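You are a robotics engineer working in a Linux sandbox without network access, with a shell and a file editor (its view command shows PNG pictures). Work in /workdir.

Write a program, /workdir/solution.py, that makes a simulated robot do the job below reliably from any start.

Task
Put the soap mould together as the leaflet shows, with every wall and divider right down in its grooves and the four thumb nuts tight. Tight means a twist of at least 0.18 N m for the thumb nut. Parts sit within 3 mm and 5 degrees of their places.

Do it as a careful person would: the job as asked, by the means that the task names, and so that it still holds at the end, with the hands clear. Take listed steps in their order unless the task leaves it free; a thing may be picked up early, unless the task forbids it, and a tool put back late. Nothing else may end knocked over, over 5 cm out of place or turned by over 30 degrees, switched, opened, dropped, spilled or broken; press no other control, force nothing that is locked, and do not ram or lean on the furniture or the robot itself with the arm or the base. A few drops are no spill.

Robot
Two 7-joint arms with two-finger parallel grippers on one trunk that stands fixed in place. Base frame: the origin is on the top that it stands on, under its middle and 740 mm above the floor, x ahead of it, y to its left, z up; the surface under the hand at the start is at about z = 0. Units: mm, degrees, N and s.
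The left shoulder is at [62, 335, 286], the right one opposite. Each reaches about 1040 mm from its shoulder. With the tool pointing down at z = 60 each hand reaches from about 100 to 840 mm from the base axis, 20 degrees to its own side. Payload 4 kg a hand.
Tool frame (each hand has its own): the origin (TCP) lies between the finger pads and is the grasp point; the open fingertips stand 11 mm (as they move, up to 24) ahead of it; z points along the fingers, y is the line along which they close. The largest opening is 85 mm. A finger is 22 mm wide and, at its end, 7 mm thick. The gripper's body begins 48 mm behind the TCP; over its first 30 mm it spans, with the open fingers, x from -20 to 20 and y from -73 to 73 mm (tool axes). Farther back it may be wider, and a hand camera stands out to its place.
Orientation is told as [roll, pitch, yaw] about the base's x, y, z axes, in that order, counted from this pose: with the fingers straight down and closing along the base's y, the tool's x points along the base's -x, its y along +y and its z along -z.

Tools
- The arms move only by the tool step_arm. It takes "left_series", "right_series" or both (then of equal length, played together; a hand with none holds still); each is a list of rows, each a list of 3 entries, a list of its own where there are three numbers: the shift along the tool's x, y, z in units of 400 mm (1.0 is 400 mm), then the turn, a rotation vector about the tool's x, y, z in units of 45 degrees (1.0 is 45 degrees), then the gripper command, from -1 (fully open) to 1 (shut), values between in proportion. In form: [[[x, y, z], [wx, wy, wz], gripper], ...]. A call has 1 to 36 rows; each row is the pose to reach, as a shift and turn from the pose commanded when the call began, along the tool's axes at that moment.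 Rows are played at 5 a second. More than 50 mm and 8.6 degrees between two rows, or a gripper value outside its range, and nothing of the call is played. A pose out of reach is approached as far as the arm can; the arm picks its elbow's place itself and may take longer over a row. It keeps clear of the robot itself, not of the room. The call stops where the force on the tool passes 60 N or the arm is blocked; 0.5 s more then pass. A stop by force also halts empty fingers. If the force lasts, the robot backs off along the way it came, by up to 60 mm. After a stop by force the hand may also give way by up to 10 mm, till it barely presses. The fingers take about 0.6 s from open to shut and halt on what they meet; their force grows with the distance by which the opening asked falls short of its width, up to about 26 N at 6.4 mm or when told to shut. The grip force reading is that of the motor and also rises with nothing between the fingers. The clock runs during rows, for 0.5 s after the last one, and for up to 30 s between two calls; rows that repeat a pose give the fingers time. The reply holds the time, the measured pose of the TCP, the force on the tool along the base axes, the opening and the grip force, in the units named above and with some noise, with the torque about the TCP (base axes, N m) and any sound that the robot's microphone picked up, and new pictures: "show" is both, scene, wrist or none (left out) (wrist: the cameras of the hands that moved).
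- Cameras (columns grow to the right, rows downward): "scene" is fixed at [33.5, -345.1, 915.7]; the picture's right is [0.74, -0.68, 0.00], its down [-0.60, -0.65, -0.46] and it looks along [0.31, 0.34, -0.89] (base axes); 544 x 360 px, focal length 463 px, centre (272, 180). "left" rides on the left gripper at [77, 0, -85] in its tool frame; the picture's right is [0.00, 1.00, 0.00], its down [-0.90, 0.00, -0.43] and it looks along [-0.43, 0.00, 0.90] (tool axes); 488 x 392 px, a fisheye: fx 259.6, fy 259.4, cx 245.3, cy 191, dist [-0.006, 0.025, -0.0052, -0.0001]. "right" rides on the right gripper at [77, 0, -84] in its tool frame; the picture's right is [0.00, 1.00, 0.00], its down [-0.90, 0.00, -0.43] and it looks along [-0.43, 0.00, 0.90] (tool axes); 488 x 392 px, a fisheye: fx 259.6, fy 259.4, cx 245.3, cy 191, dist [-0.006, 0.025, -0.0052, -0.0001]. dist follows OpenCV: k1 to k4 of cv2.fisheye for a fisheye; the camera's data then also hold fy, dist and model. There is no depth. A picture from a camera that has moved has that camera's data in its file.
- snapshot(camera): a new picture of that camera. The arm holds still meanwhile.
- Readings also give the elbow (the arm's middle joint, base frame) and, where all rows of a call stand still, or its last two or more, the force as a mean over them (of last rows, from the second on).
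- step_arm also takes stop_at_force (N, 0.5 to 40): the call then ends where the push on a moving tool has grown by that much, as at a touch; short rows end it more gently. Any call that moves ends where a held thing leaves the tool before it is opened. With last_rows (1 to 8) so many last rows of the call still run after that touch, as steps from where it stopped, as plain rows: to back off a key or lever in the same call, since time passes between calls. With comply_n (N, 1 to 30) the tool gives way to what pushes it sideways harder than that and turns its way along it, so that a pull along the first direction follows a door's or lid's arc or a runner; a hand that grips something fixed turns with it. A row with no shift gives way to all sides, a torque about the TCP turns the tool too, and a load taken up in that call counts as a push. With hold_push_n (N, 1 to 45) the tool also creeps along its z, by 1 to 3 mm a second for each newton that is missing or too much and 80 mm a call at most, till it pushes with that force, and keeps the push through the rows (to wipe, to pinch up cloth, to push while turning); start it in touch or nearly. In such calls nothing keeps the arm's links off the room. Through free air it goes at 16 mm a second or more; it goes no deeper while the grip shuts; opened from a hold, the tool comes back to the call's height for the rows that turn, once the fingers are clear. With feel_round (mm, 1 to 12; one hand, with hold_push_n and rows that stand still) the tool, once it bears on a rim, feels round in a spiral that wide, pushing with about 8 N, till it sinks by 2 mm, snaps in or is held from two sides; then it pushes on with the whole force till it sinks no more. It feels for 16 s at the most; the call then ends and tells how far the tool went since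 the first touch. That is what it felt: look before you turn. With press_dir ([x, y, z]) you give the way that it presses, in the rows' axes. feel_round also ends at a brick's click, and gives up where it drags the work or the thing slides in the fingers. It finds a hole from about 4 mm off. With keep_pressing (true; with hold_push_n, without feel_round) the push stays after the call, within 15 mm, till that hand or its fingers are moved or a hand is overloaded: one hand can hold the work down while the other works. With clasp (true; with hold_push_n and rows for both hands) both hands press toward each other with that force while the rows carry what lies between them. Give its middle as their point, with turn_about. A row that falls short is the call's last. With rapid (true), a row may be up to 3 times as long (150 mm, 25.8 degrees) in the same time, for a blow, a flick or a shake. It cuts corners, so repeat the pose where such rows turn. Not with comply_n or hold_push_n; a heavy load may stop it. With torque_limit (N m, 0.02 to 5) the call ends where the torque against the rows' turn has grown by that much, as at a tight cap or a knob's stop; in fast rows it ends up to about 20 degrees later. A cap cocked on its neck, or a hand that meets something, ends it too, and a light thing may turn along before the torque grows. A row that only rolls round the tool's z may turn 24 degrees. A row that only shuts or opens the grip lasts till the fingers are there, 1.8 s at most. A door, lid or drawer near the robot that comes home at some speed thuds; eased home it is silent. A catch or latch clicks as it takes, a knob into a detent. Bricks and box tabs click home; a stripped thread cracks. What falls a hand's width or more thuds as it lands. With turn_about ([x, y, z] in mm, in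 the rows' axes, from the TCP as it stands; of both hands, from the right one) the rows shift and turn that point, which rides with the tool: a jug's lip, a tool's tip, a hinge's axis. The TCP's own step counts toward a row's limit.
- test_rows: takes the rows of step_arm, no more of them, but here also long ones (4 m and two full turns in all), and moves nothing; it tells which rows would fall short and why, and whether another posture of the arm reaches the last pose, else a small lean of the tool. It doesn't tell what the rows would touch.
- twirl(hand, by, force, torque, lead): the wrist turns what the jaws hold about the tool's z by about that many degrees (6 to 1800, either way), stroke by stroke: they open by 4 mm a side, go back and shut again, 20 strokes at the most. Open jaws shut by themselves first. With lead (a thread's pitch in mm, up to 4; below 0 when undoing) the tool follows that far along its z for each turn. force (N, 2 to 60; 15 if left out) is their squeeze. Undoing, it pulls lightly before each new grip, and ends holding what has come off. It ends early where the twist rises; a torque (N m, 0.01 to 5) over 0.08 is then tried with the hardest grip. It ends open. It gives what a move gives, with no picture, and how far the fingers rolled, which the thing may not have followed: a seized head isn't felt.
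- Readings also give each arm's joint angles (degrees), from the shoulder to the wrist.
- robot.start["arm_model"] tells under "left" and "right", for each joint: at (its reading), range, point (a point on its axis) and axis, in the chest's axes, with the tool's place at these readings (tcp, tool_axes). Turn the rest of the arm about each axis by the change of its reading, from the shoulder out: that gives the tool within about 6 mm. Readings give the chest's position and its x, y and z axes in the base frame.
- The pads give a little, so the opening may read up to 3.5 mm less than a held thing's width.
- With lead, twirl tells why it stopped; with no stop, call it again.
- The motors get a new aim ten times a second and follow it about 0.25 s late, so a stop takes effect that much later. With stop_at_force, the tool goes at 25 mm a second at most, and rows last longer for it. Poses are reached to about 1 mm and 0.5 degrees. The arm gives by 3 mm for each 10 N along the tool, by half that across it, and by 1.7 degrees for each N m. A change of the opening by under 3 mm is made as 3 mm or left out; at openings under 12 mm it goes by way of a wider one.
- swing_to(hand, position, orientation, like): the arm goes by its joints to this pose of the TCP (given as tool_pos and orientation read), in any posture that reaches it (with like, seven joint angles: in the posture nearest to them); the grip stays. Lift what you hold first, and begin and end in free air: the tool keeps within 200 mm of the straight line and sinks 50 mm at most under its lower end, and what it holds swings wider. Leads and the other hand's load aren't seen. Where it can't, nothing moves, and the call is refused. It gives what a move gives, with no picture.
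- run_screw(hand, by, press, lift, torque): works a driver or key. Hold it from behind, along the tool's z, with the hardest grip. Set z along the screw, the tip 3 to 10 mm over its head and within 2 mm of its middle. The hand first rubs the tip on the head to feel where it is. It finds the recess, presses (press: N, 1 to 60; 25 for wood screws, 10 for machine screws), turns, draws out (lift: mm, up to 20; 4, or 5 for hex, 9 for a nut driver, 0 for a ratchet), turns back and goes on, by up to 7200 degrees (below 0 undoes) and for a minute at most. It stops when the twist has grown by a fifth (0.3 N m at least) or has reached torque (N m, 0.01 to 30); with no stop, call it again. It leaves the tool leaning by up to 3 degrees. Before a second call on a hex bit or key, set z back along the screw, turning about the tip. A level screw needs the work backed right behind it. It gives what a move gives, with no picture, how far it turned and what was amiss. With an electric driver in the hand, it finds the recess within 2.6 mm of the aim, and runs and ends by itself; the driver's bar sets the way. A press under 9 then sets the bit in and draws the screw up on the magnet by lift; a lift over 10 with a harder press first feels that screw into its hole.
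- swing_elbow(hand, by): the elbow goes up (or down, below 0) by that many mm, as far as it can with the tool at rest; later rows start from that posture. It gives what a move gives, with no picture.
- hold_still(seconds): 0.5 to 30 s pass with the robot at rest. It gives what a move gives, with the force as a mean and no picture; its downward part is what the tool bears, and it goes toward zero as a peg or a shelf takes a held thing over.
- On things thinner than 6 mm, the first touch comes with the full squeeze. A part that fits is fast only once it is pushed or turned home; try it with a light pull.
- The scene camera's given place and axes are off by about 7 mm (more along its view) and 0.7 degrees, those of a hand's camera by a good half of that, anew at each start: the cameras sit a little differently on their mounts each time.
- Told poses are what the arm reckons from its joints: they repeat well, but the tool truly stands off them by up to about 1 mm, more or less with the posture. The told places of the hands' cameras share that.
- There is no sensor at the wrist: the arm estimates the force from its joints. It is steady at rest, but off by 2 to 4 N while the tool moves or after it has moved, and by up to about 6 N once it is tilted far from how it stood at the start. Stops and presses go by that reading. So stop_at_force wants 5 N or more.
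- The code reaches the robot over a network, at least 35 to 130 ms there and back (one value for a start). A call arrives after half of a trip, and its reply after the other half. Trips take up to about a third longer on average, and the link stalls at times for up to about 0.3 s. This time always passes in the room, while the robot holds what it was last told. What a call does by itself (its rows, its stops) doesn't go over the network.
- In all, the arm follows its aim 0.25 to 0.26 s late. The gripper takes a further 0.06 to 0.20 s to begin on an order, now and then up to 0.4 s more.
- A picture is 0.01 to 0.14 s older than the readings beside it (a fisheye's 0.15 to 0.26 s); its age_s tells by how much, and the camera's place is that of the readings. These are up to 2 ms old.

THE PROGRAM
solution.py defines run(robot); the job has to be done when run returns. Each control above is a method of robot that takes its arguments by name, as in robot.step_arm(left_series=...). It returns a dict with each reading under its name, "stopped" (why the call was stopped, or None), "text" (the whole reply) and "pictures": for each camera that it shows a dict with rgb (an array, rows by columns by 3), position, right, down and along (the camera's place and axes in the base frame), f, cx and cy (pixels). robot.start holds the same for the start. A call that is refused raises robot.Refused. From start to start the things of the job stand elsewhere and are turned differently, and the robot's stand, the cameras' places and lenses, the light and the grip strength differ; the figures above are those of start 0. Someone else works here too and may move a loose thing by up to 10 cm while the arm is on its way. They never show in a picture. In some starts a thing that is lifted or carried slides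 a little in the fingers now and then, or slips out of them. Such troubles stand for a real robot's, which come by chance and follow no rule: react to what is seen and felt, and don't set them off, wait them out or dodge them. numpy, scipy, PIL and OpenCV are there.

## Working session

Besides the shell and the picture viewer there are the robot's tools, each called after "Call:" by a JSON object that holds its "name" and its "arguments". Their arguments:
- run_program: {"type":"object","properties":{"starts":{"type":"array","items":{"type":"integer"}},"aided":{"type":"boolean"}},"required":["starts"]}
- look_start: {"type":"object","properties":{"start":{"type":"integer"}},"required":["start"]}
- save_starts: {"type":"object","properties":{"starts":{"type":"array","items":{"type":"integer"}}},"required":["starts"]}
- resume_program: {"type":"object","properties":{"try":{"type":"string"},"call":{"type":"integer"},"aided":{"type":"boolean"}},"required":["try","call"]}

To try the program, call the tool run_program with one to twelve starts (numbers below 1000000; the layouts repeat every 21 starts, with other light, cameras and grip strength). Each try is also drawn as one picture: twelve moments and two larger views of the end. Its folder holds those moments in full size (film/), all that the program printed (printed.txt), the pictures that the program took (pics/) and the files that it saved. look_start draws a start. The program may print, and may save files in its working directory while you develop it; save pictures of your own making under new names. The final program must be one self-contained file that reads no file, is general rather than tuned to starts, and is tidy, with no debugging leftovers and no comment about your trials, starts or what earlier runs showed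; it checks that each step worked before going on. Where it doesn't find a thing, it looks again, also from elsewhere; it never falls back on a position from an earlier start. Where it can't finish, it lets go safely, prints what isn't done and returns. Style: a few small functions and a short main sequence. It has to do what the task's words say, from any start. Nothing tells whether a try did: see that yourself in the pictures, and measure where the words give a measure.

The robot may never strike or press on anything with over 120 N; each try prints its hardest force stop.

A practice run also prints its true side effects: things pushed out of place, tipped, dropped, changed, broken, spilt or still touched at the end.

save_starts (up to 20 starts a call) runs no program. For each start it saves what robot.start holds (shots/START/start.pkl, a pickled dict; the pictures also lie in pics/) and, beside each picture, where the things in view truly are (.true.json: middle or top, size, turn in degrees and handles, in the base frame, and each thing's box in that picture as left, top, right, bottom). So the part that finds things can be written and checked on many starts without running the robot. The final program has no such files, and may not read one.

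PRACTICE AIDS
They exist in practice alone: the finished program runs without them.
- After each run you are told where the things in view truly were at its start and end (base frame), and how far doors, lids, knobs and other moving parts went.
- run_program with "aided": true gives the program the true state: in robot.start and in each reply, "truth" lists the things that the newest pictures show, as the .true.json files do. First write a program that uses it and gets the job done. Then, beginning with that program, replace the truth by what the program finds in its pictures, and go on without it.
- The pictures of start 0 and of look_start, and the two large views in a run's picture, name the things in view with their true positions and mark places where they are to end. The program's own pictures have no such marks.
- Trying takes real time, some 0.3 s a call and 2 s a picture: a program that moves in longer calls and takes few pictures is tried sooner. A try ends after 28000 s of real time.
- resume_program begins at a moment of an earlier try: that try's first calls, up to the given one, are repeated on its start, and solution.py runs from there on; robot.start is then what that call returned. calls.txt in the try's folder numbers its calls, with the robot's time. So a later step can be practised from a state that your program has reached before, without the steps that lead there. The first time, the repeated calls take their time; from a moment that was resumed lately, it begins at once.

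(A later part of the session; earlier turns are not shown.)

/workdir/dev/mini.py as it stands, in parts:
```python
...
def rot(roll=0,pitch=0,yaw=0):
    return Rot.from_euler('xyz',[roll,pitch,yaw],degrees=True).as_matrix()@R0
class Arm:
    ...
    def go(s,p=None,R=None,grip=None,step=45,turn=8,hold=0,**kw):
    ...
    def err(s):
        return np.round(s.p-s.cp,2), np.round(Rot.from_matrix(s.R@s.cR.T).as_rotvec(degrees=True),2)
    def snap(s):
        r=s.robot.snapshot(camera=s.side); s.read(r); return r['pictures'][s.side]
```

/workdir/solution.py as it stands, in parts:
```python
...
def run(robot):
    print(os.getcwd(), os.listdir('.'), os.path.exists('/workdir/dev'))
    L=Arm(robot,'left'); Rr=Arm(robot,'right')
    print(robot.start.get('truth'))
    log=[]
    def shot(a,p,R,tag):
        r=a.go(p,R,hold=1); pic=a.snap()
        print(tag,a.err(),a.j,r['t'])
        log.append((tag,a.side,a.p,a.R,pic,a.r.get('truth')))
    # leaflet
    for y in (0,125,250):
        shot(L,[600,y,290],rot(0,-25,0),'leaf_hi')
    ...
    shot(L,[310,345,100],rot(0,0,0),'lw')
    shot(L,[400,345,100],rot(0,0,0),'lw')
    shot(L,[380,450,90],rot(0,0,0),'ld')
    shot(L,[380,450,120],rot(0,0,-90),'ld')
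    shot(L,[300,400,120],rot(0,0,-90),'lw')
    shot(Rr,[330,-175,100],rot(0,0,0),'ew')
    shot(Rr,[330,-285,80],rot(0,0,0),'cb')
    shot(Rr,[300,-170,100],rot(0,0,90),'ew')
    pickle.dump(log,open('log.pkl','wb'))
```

```bash
cd /workdir; head -c 300 runs/004_start1/printed.txt; echo; ls -R runs/004_start1; cat runs/004_start1/calls.txt; sed -i "s/r=s.robot.snapshot(camera=s.side); s.read(r); return/r=s.robot.snapshot(camera=s.side); s.sr=r; return/" dev/mini.py solution.py; sed -i "s/    print(robot.start.get('truth'))//; s/a.r.get('truth')/a.sr.get('truth')/; s/    pickle.dump(log/    print(L.sr.keys(),L.sr['text']); pickle.dump(log/" solution.py
```

```text
/workdir/runs/004_start1 ['.link', 'solution.py', 'printed.txt', 'pics'] True
[{'name': 'mould base', 'centre': [410.0, 140.0, 53.0], 'size': [270.0, 220.0, 88.0], 'yaw': -90.0, 'tilt': 0, 'foot_top_z': [9.0, 97.0]}, {'name': 'long wall', 'centre': [380.0, 370.0, 34.0], 'size': [246.0, 14.0, 50.0], 
runs/004_start1:
calls.txt
film
film.png
pics
printed.txt
solution.py

runs/004_start1/film:
00_0s.png
01_0s.png
02_0s.png
03_0s.png
04_0s.png
05_0s.png
06_2s.png
07_2s.png
08_2s.png
09_2s.png
10_2s.png
11_2s.png

runs/004_start1/pics:
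000_left.json
000_left.png
000_right.json
000_right.png
000_scene.json
000_scene.png
002_left.json
002_left.png
1 1.6 s step_arm
2 1.6 s snapshot
```

Call:
{"name": "run_program", "arguments": {"starts": [1], "aided": true}}

```text
start 1: the program ran to its end; ended at 34 s after 40 calls; force stops 0; side effects: none; picture: runs/005_start1/film.png
truly, at the start (base frame, mm): mould base middle [410.0, 140.0, 53.0], turned -90.0 degrees; long wall middle [380.0, 370.0, 34.0], turned 0.0 degrees; end wall middle [302.0, -150.0, 34.0], turned -180.0 degrees; clamp bar middle [360.0, -258.0, 25.0], turned -90.0 degrees; long wall middle [380.0, 316.0, 34.0], turned 0.0 degrees; end wall middle [458.0, -150.0, 34.0], turned 0.0 degrees; clamp bar middle [360.0, -312.0, 25.0], turned -90.0 degrees; long divider middle [380.0, 425.0, 30.0], turned 0.0 degrees; short divider middle [306.0, -205.0, 30.0], turned 0.0 degrees; short divider middle [454.0, -205.0, 30.0], turned 0.0 degrees; short divider middle [350.0, 480.0, 30.0], turned 0.0 degrees; thumb nut middle [255.0, 245.0, 17.0], turned -90.0 degrees; thumb nut middle [265.0, 188.0, 17.0], turned 88.0 degrees; thumb nut middle [255.0, 115.0, 17.0], turned -90.0 degrees; thumb nut middle [255.0, 50.0, 17.0], turned -90.0 degrees; mould leaflet middle [643.0, 125.0, 133.0], turned -90.0 degrees
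truly, at the end (base frame, mm): mould base middle [406.0, 154.0, 53.0], turned -94.0 degrees; long wall middle [380.0, 370.0, 34.0], turned 0.0 degrees; end wall middle [302.0, -150.0, 34.0], turned 180.0 degrees; clamp bar middle [360.0, -258.0, 25.0], turned -90.0 degrees; long wall middle [380.0, 316.0, 34.0], turned 0.0 degrees; end wall middle [458.0, -150.0, 34.0], turned 0.0 degrees; clamp bar middle [360.0, -312.0, 25.0], turned -90.0 degrees; long divider middle [380.0, 425.0, 30.0], turned 0.0 degrees; short divider middle [306.0, -205.0, 30.0], turned 0.0 degrees; short divider middle [454.0, -205.0, 30.0], turned 0.0 degrees; short divider middle [350.0, 480.0, 30.0], turned 0.0 degrees; thumb nut middle [255.0, 245.0, 17.0], turned -90.0 degrees; thumb nut middle [265.0, 188.0, 17.0], turned 88.0 degrees; thumb nut middle [255.0, 115.0, 17.0], turned -90.0 degrees; thumb nut middle [255.0, 50.0, 17.0], turned -90.0 degrees; mould board middle [380.0, 95.0, 11.0], turned -90.0 degrees
.7, 33.8, 117.2] 7.2
leaf_lo (array([-0.5, -0.3,  0.2]), array([ 0.09, -0.1 ,  0.14])) [32.6, 32.0, -17.7, 93.4, 40.3, 45.0, 107.1] 8.7
base (array([-0.5, -0.2,  0.6]), array([-0.3, -0.3,  0.1])) [5.2, 23.7, -30.7, 103.7, 14.2, 56.1, 138.3] 10.3
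t: 10.3
left_tool_pos: [419.5, 139.8, 190.6]
left_orientation: [-0.3, -0.3, 0.1]
left_ft_force: [0.7, -0.8, -1.3]
left_moment: [0.1, 0.13, -0.14]
left_width: 85.3
left_finger_force: 0.1
left_joint angles: [5.2, 23.7, -30.7, 103.7, 14.2, 56.1, 138.3]
left_elbow: [226.1, 321.0, 671.8]
right_tool_pos: [414.7, -198.8, 354.1]
right_orientation: [0.1, -0.1, 0.0]
right_ft_force: [-0.5, 0.1, -0.2]
right_moment: [-0.02, -0.12, -0.02]
right_width: 85.3
right_finger_force: 0.1
right_joint angles: [-26.3, 18.1, -63.3, 86.5, 16.2, 85.2, 142.8]
right_elbow: [167.9, -394.0, 688.0]
left joints allow a turn about the tool's z of: [90.0, -360.0]
chest position: [-0.2, 0.2, 285.9]
chest axes: [[1.0, 0.0001, 0.0], [-0.0001, 1.0, 0.0], [0.0, 0.0, 1.0]]
base (array([-0.1, -0.2, -0.3]), array([-0.2, -0.1, -0. ])) [7.4, 29.4, -28.3, 108.5, 18.7, 46.3, 134.3] 11.5
corner (array([-0.3,  0.4, -0.3]), array([-0.1, -0.2,  0.1])) [-6.0, 18.9, -31.3, 128.1, 16.3, 36.5, 142.8] 12.9
corner (array([ 0.4, -0.1, -0.3]), array([-0. ,  0. ,  0.1])) [3.0, 17.4, -20.1, 128.1, 10.1, 36.0, 104.4] 15.0
nut (array([-0.5, -0.2,  0.3]), array([-0. ,  0.2,  0.1])) [9.4, 25.7, -21.7, 139.4, 29.2, 18.9, 122.9] 17.0
nut (array([-0.5, -0. ,  0.3]), array([-0.1,  0.1,  0.2])) [12.4, 20.9, -31.7, 129.9, 19.5, 33.7, 121.0] 18.2
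lw (array([-0.2,  0.4,  0.1]), array([-0.1,  0.1,  0. ])) [-28.4, 18.2, -30.0, 137.5, 19.3, 28.0, 162.6] 20.1
lw (array([ 0.4, -0.3, -0.9]), array([ 0. ,  0.2, -0. ])) [-25.9, 27.4, -30.8, 122.2, 23.4, 36.4, 158.8] 21.3
ld (array([-0.5,  0.3, -0.3]), array([ 0. ,  0.1, -0. ])) [-52.5, 32.7, -43.6, 122.4, 36.6, 38.7, 163.6] 23.1
ld (array([ -0.4,  -0.6, -10.2]), array([ 0.11, -0.39, 30.1 ])) [-59.3, 93.0, -120.6, 121.3, 76.1, 117.5, 175.4] 26.0
lw (array([ 35.5, -34. , -10.8]), array([ 0.05, -0.2 , 30.2 ])) [-54.0, 80.0, -111.6, 131.9, 68.1, 98.9, 158.3] 27.4
ew (array([-0.7,  0. ,  0.4]), array([ 0. , -0. , -0.1])) [-6.0, 29.1, -47.6, 127.1, 35.8, 37.8, 112.6] 29.4
cb (array([-0.6, -0.1,  0.3]), array([ 0.1, -0. , -0.1])) [-25.6, 28.7, -45.7, 134.9, 41.9, 30.9, 126.1] 31.0
ew (array([0.3, 0.2, 0.2]), array([ 0.2, -0. ,  0. ])) [-17.9, 48.0, -80.2, 130.5, 59.8, 57.7, 170.1] 34.2
dict_keys(['stopped', 'text', 'taken', 'truth', 'pictures']) taken
```

```bash
cd /workdir; cat > dev/sheet.py <<'E'
import sys,cv2,numpy as np
def sheet(files,out,cols=3,scale=1.0,rot=False):
    ims=[]
    for f in files:
        im=cv2.imread(f) if isinstance(f,str) else f.copy()
        if rot: im=im[::-1,::-1].copy()
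        if scale!=1: im=cv2.resize(im,None,fx=scale,fy=scale,interpolation=cv2.INTER_CUBIC)
        if isinstance(f,str): cv2.putText(im,f.split('/')[-1][:-4],(5,18),0,0.6,(0,0,255),2)
        ims.append(im)
    h=max(i.shape[0] for i in ims); w=max(i.shape[1] for i in ims)
    ims=[cv2.copyMakeBorder(i,0,h-i.shape[0],0,w-i.shape[1],0) for i in ims]
    while len(ims)%cols: ims.append(np.zeros_like(ims[0]))
    cv2.imwrite(out,np.vstack([np.hstack(ims[i:i+cols]) for i in range(0,len(ims),cols)]))
if __name__=='__main__':
    sheet(sys.argv[5:],sys.argv[1],int(sys.argv[2]),float(sys.argv[3]),sys.argv[4]=='1')
E
ls runs/005_start1/pics/*.png | tr '\n' ' '; cd runs/005_start1/pics; python3 /workdir/dev/sheet.py /workdir/v/t.png 2 1.7 1 002_left.png 004_left.png 006_left.png 008_left.png 010_left.png 012_left.png
```

```text
runs/005_start1/pics/000_left.png runs/005_start1/pics/000_right.png runs/005_start1/pics/000_scene.png runs/005_start1/pics/002_left.png runs/005_start1/pics/004_left.png runs/005_start1/pics/006_left.png runs/005_start1/pics/009_left.png runs/005_start1/pics/011_left.png runs/005_start1/pics/013_left.png runs/005_start1/pics/015_left.png runs/005_start1/pics/018_left.png runs/005_start1/pics/020_left.png runs/005_start1/pics/022_left.png runs/005_start1/pics/025_left.png runs/005_start1/pics/027_left.png runs/005_start1/pics/029_left.png runs/005_start1/pics/031_left.png runs/005_start1/pics/034_left.png runs/005_start1/pics/036_left.png runs/005_start1/pics/038_left.png runs/005_start1/pics/041_right.png runs/005_start1/pics/043_right.png runs/005_start1/pics/045_right.png [ WARN:0@0.037] global loadsave.cpp:275 findDecoder imread_('008_left.png'): can't open/read file: check file path/integrity
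Traceback (most recent call last):
  File "/workdir/dev/sheet.py", line 15, in <module>
    sheet(sys.argv[5:],sys.argv[1],int(sys.argv[2]),float(sys.argv[3]),sys.argv[4]=='1')
    ~~~~~^^^^^^^^^^^^^^^^^^^^^^^^^^^^^^^^^^^^^^^^^^^^^^^^^^^^^^^^^^^^^^^^^^^^^^^^^^^^^^^
  File "/workdir/dev/sheet.py", line 6, in sheet
    if rot: im=im[::-1,::-1].copy()
               ~~^^^^^^^^^^^
TypeError: 'NoneType' object is not subscriptable
```

View /workdir/v/t.png

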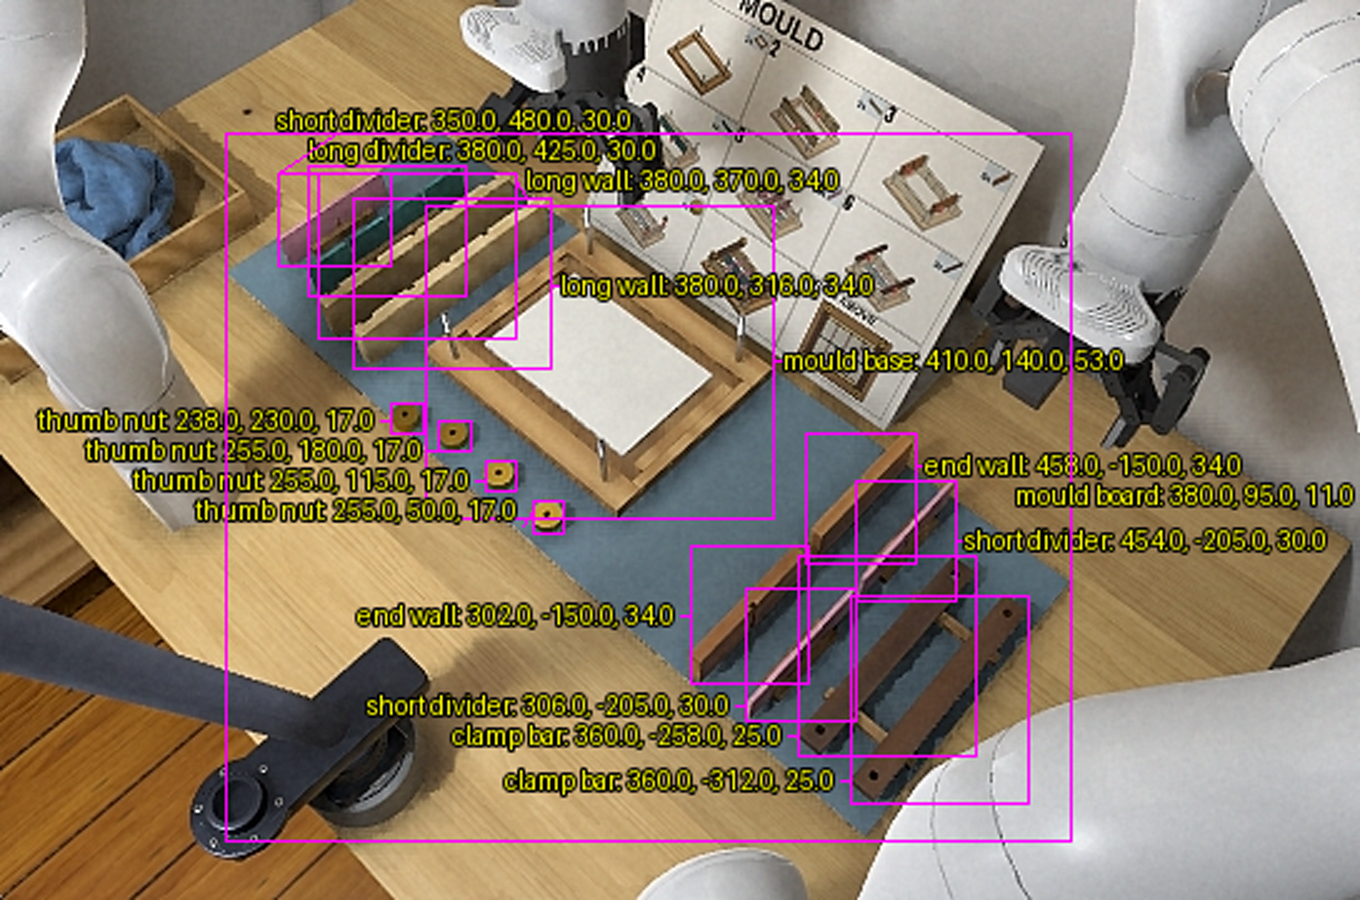

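```bash
cd /workdir/runs/005_start1/pics; python3 /workdir/dev/sheet.py /workdir/v/t.png 2 1.7 1 002_left.png 004_left.png 006_left.png 009_left.png 011_left.png 013_left.png;  python3 /workdir/dev/sheet.py /workdir/v/t2.png 2 1.7 0 015_left.png 018_left.png 020_left.png 022_left.png 025_left.png 027_left.png
```

```text
(no output)
```

View /workdir/v/t.png

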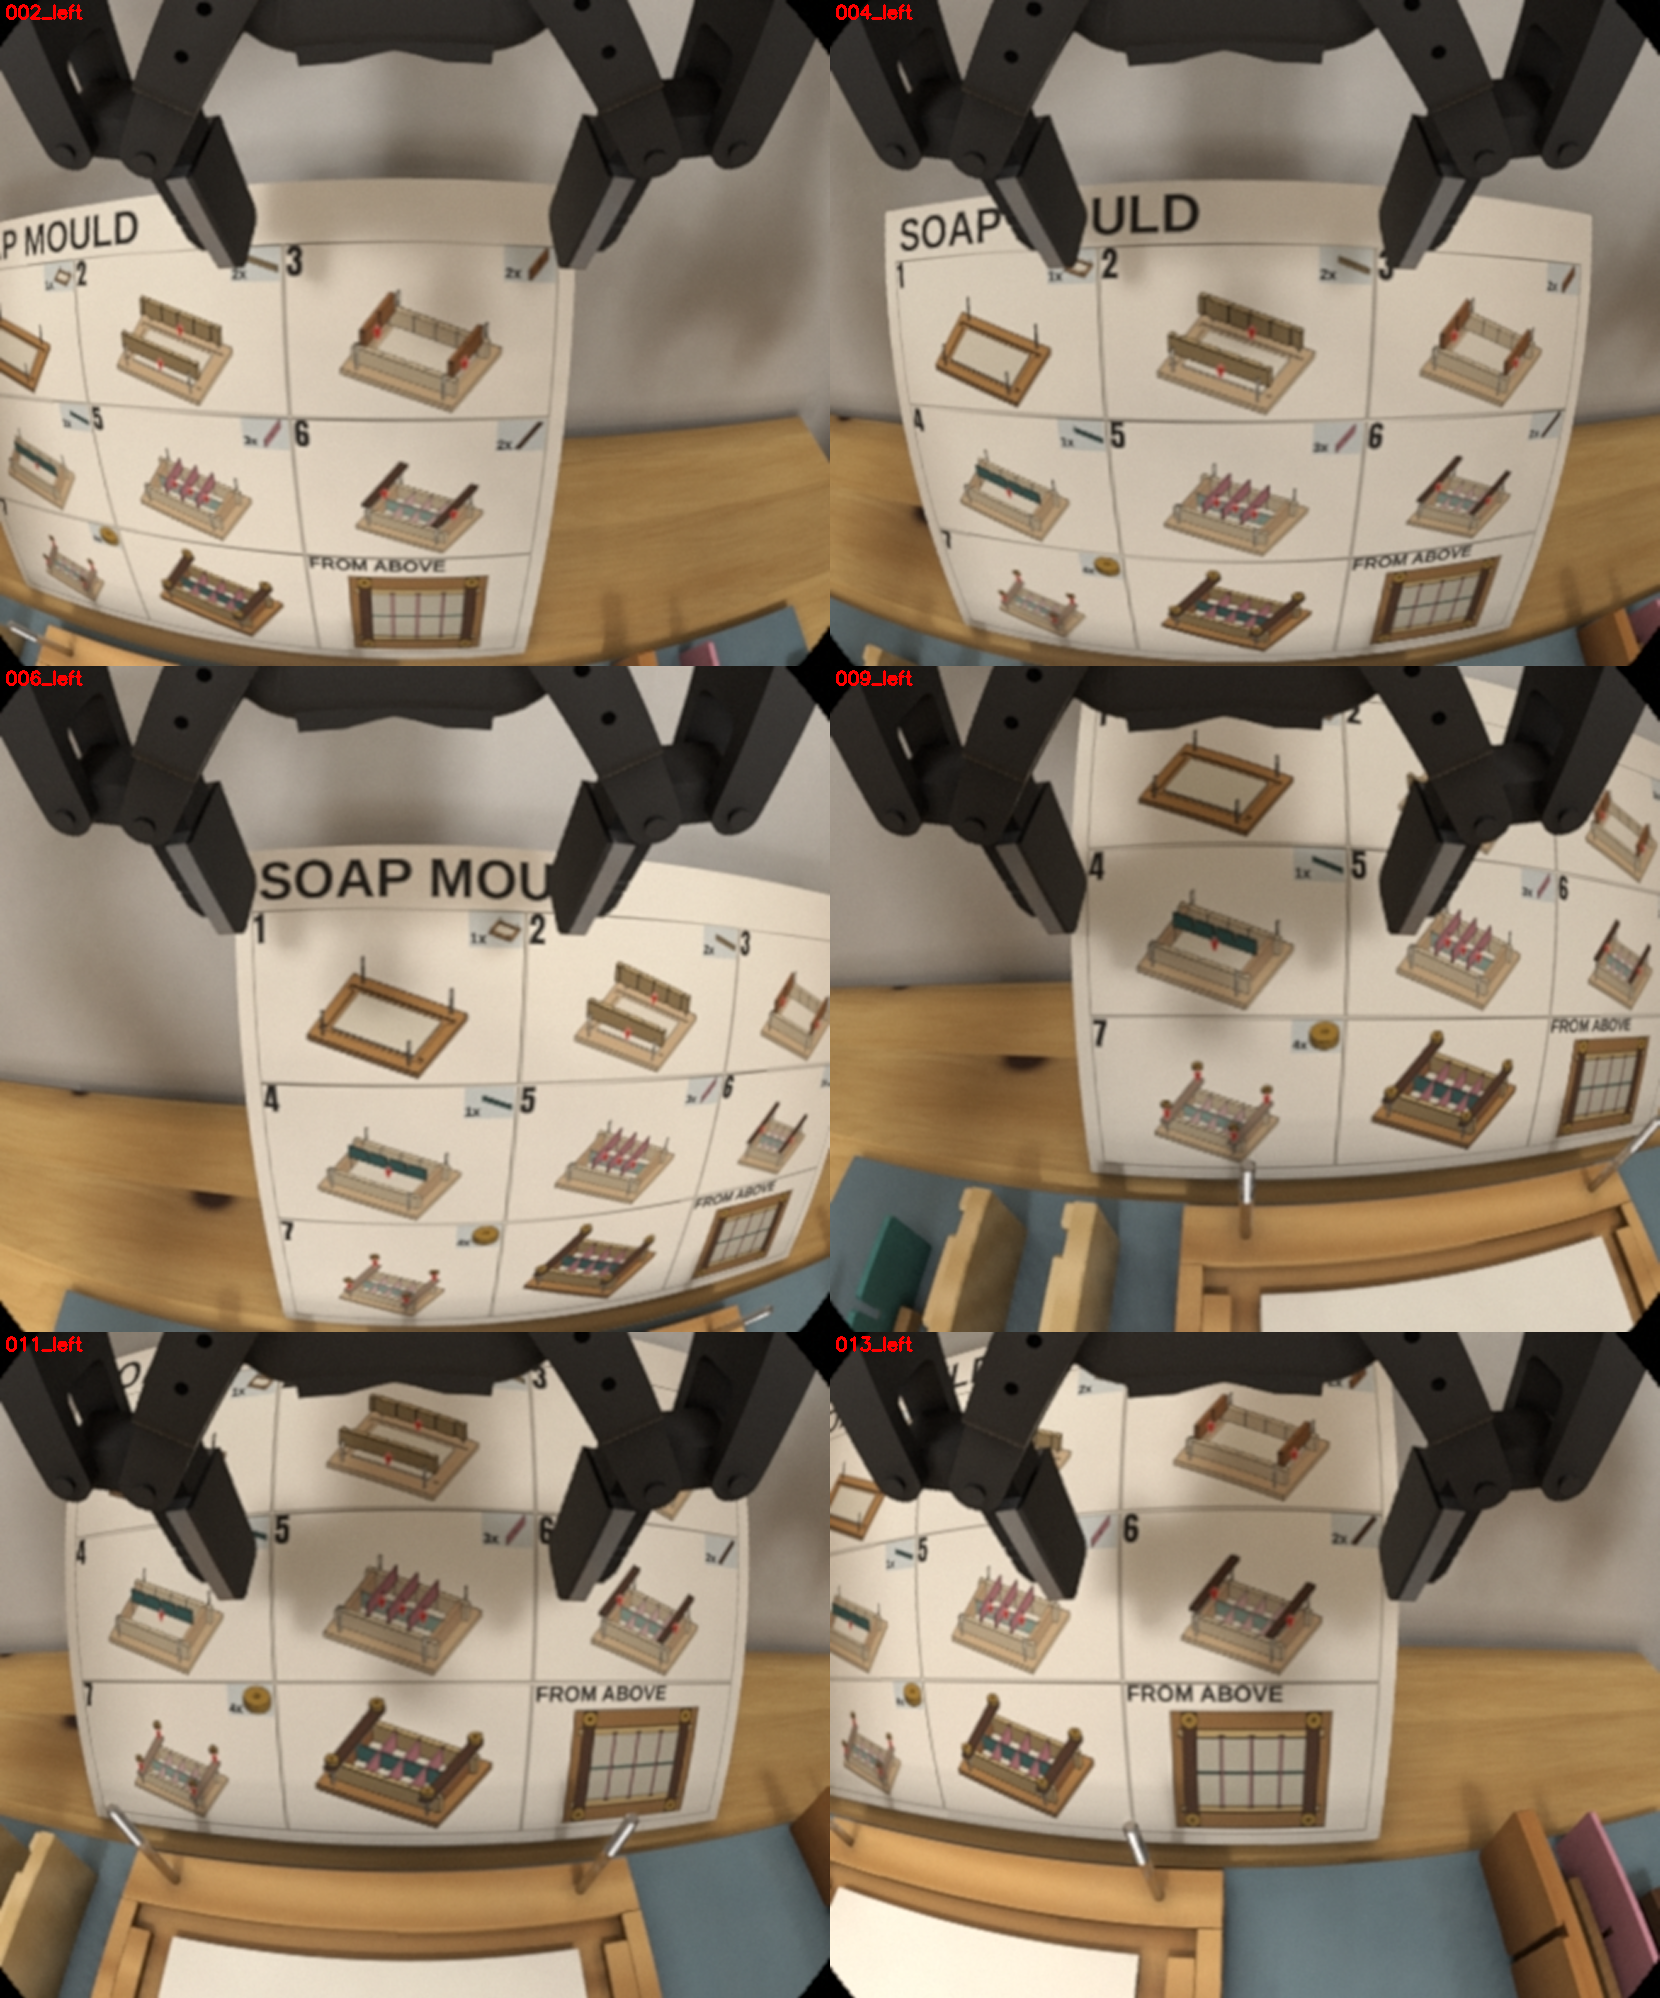

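View /workdir/v/t2.png

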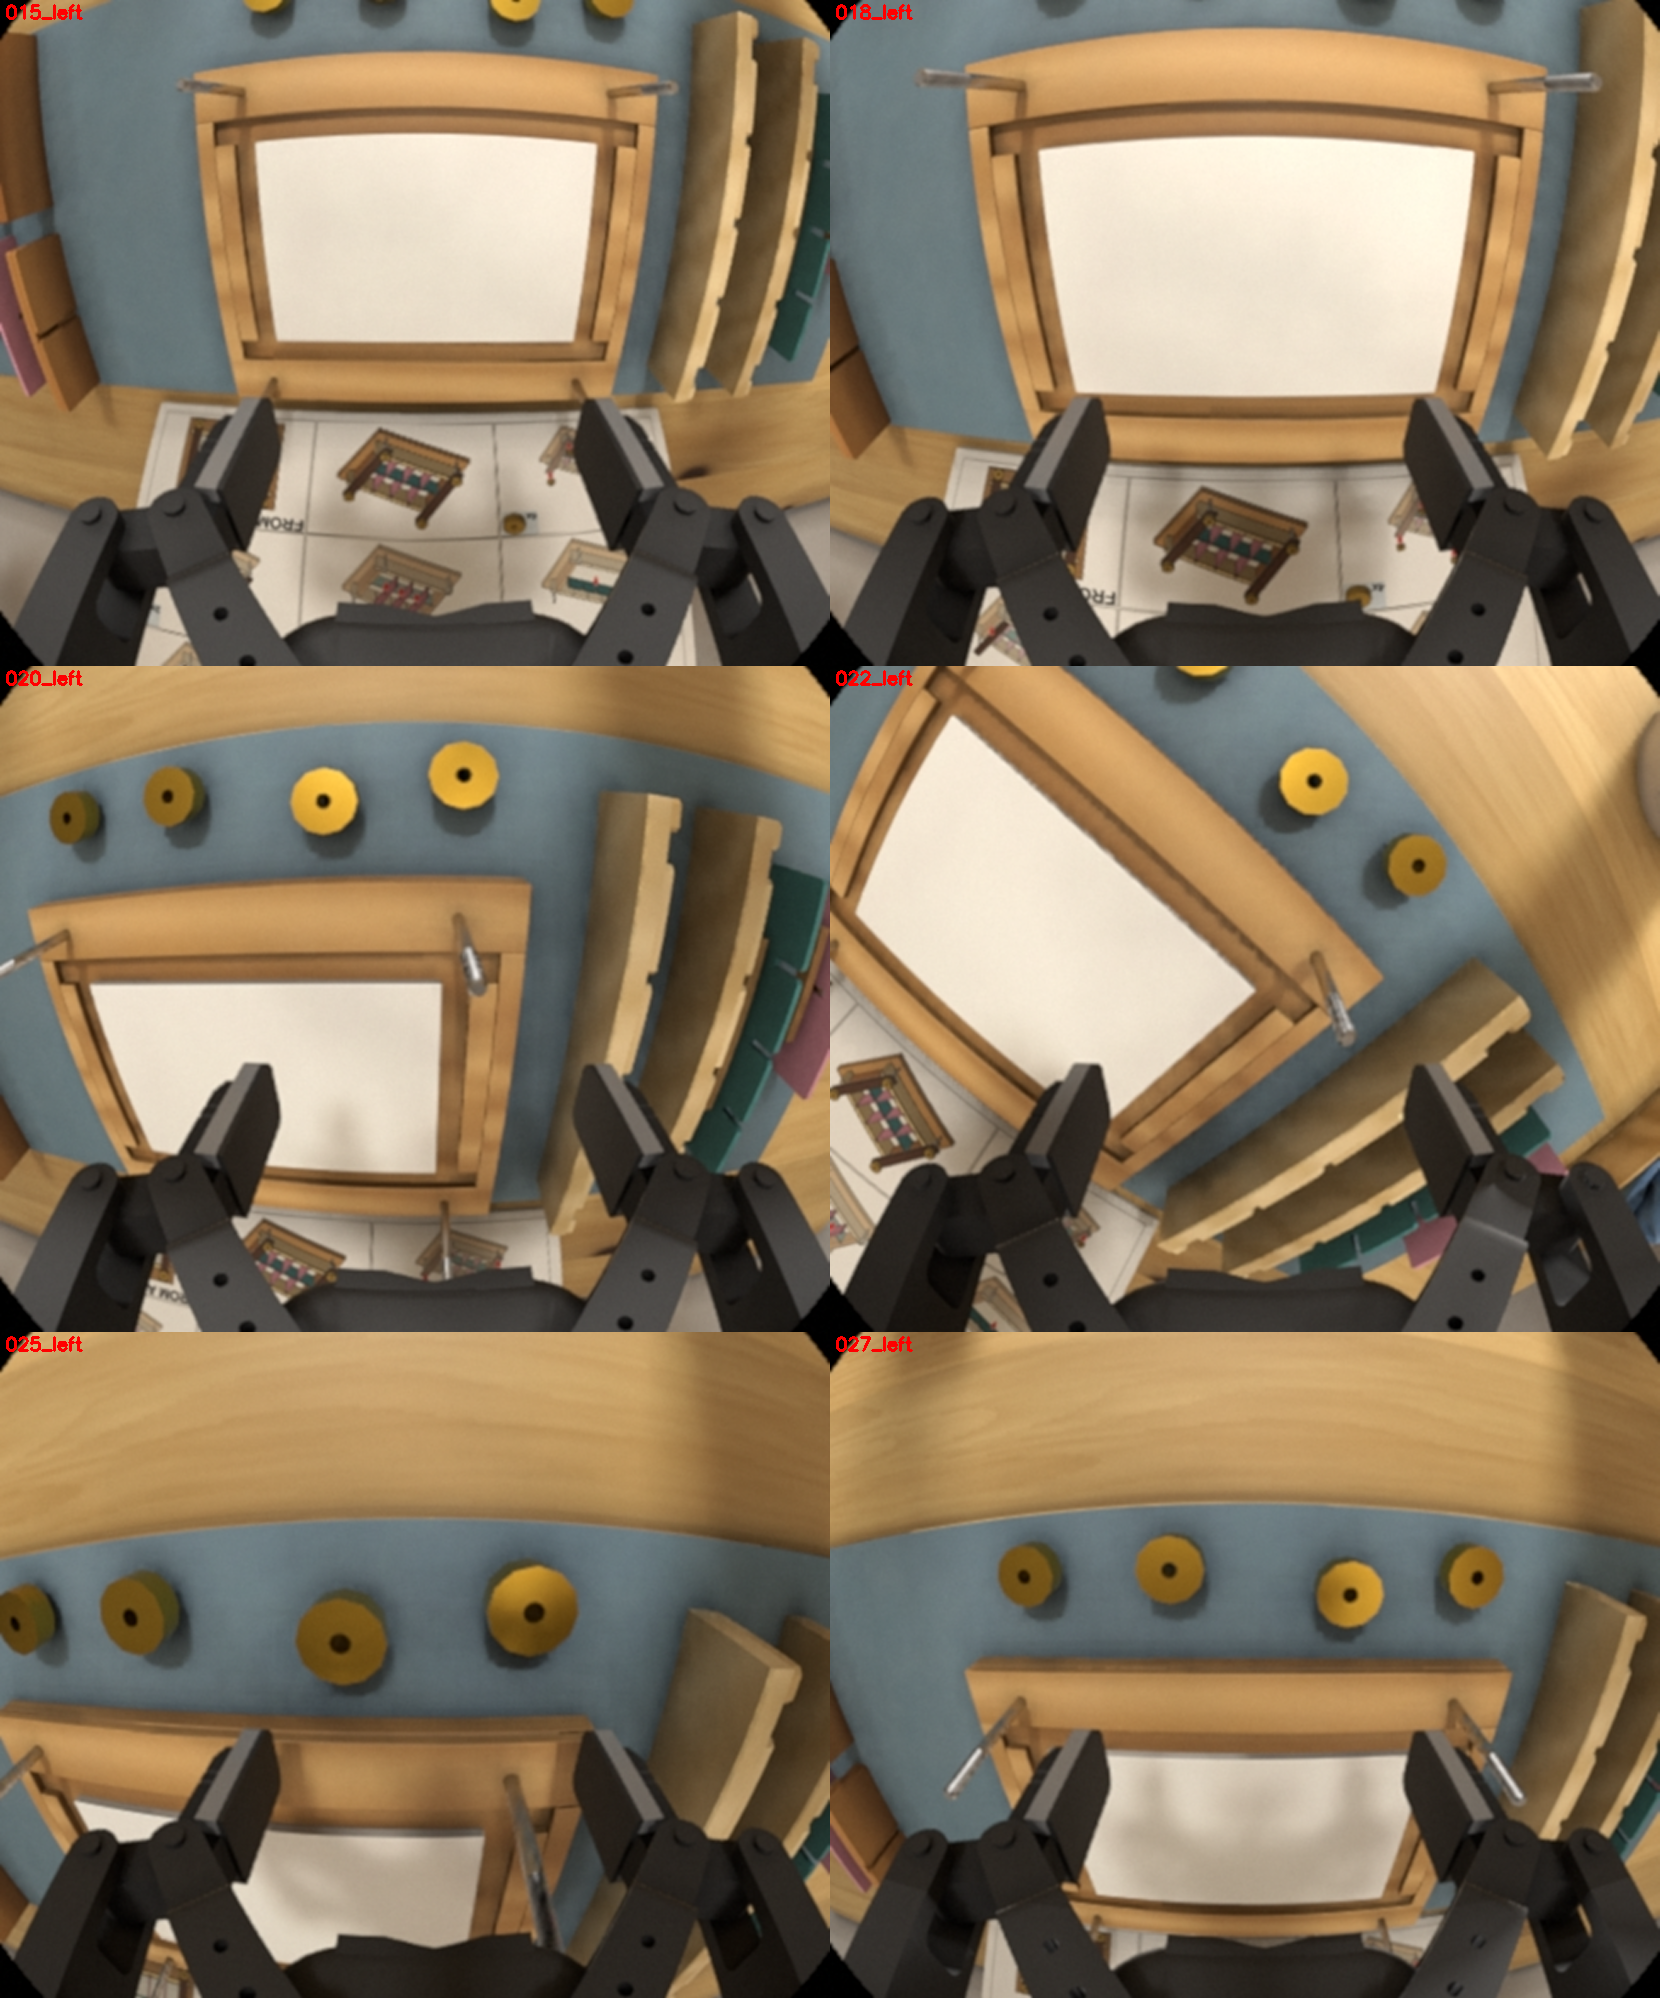

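```bash
cd /workdir/runs/005_start1/pics; python3 /workdir/dev/sheet.py /workdir/v/t.png 2 1.6 0 029_left.png 034_left.png 036_left.png 041_right.png 043_right.png 045_right.png
```

```text
(no output)
```

View /workdir/v/t.png

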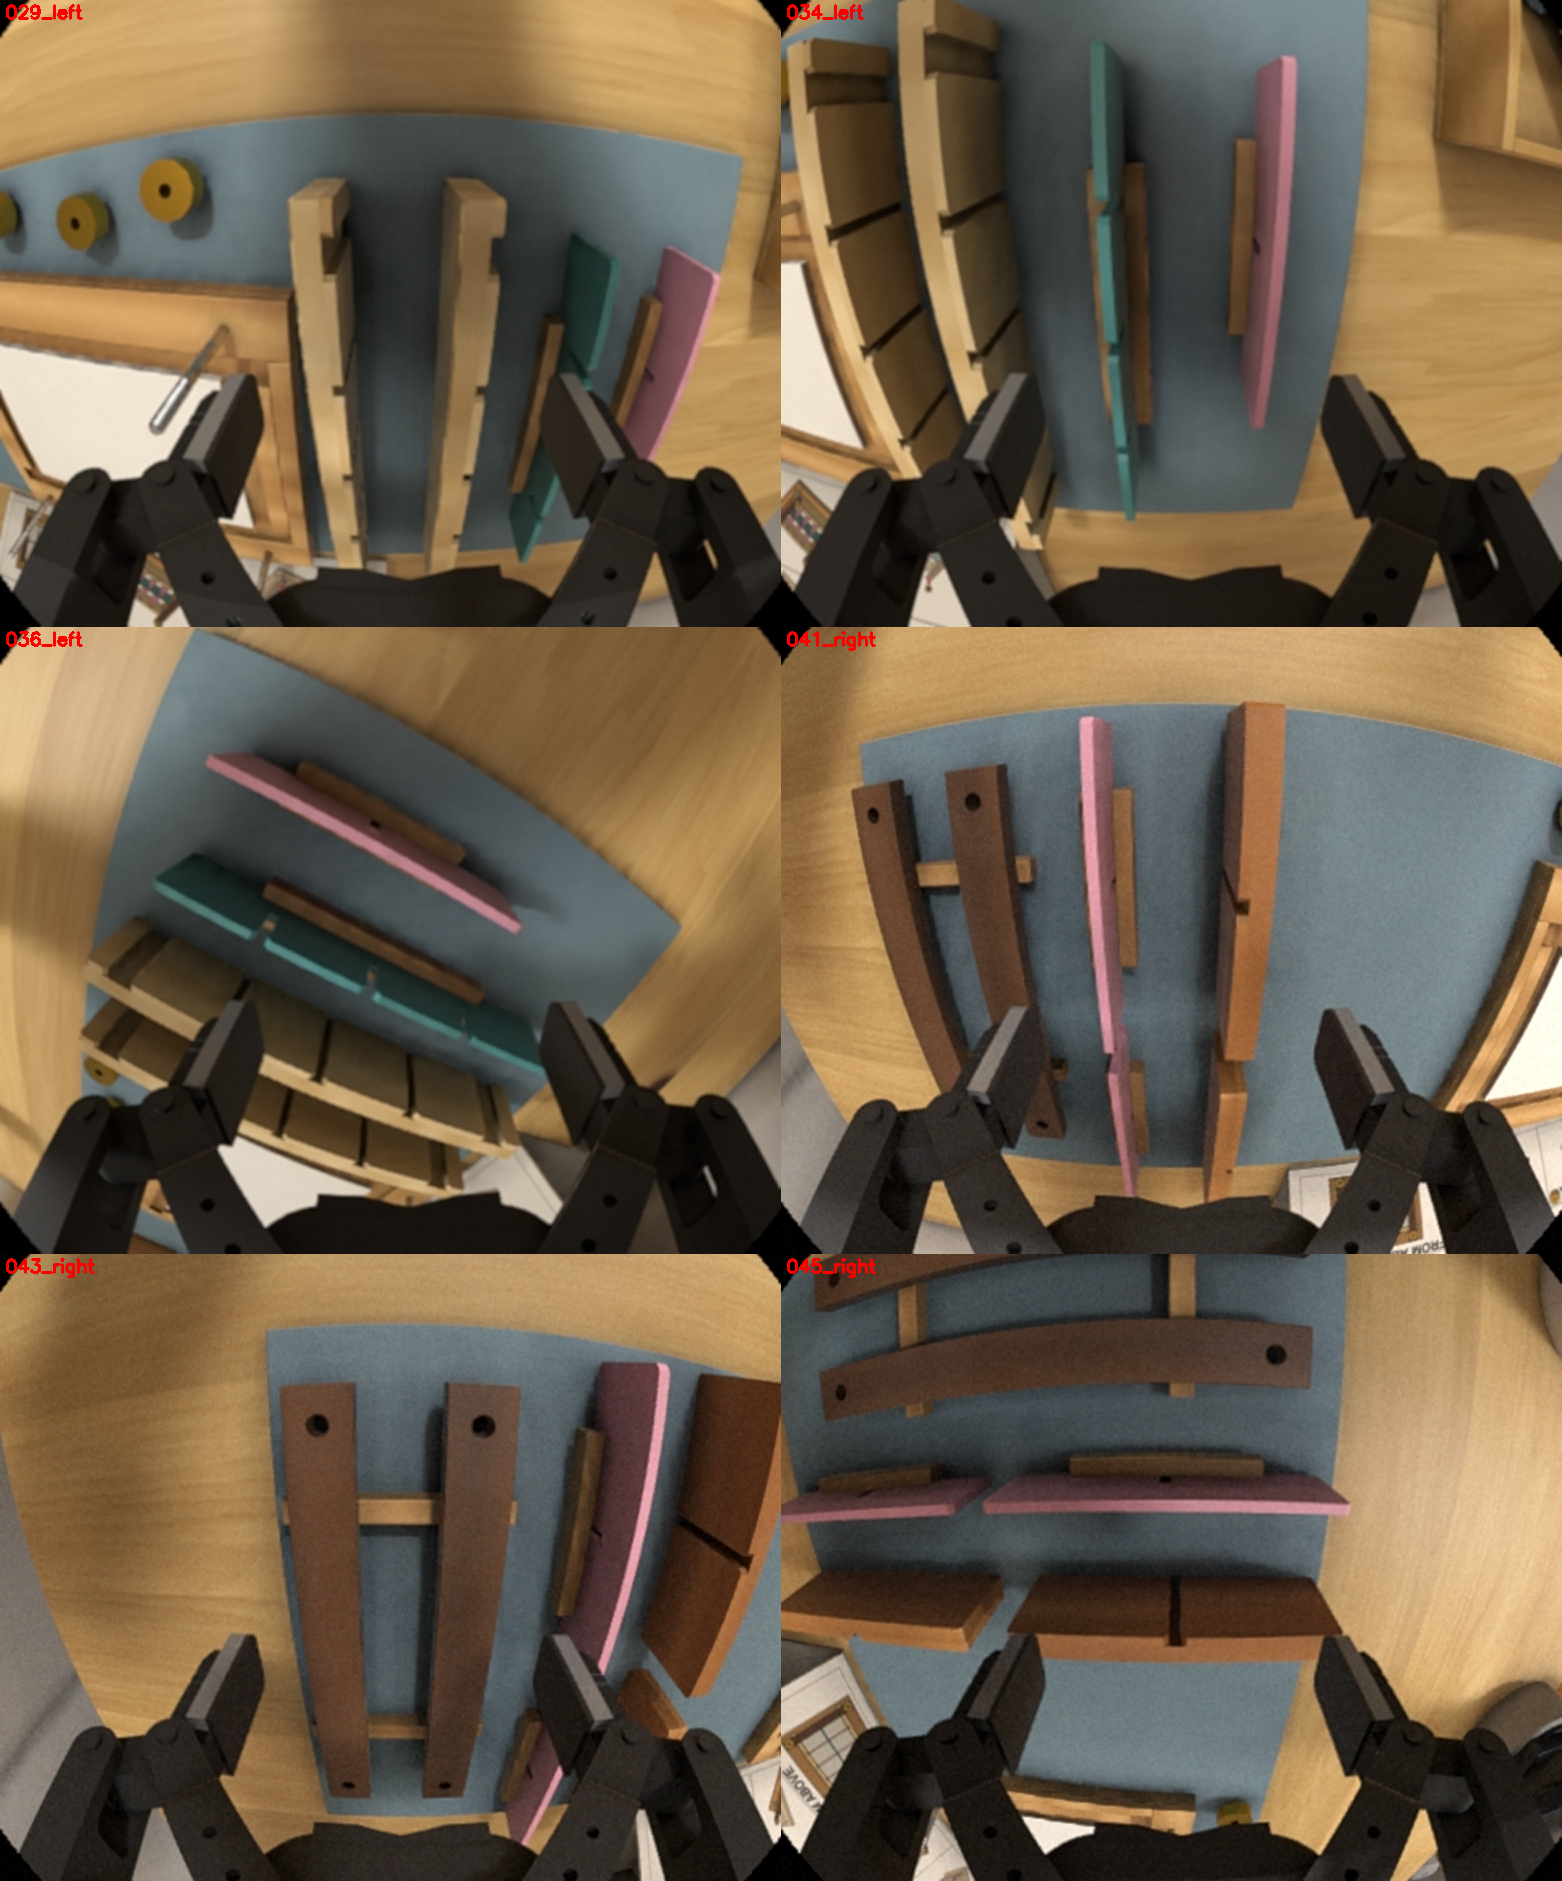

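```bash
cd /workdir; cat dev/mini.py > solution.py; cat >> solution.py <<'E'
def run(robot):
    L=Arm(robot,'left'); Rr=Arm(robot,'right')
    log=[]
    def shot(a,T,z,yaw,tag,pitch=0):
        R=rot(0,0,yaw)@Rot.from_euler('y',pitch,degrees=True).as_matrix()
        H=z+85-T[2]; off=77-H*np.tan(np.radians(12))
        p=np.array([T[0],T[1],z])-rot(0,0,yaw)[:,0]*off
        if z>a.cp[2]: a.go([a.cp[0],a.cp[1],z])
        while abs(yaw-a.yaw)>100:
            a.yaw+=np.sign(yaw-a.yaw)*90; a.go(None,rot(0,0,a.yaw))
        a.yaw=yaw
        a.go([p[0],p[1],a.cp[2]],R)
        r=a.go(p,R,hold=1); pic=a.snap()
        print(tag,a.err(),a.j,r['t'])
        log.append(dict(tag=tag,side=a.side,p=a.p,R=a.R,pic=pic,truth=a.sr.get('truth'),j=a.j))
    L.yaw=Rr.yaw=0
    Rr.go([400,-350,280])
    B=np.array([410,140,25.])
    for yaw in (0,90,180,270):
        shot(L,B,200,yaw,'base'); shot(L,B,135,yaw,'base')
        if yaw in (0,180):
            for dy in (-110,110): shot(L,B+[0,dy,0],130,yaw,'base')
        else:
            for dx in (-70,70): shot(L,B+[dx,0,0],130,yaw,'base')
    for yaw,pts in ((180,((440,345),(440,450))),(90,((300,345),(380,345),(450,345),(380,400),(380,470))),(0,((310,316),(310,370),(380,343),(330,425),(340,480)))):
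        for T in pts: shot(L,[*T,50],115,yaw,'lparts')
    L.go([350,450,280])
    for yaw in (0,-90,-180):
        shot(Rr,B,200,yaw,'base'); shot(Rr,B,135,yaw,'base')
    for yaw,pts in ((-180,((450,-175),(420,-285))),(-90,((302,-175),(456,-175),(360,-250),(360,-120))),(0,((302,-150),(456,-150),(302,-205),(456,-205),(320,-285),(420,-285)))):
        for T in pts: shot(Rr,[*T,50],115,yaw,'rparts')
    pickle.dump(log,open('log.pkl','wb'))
E
```

```text
(no output)
```

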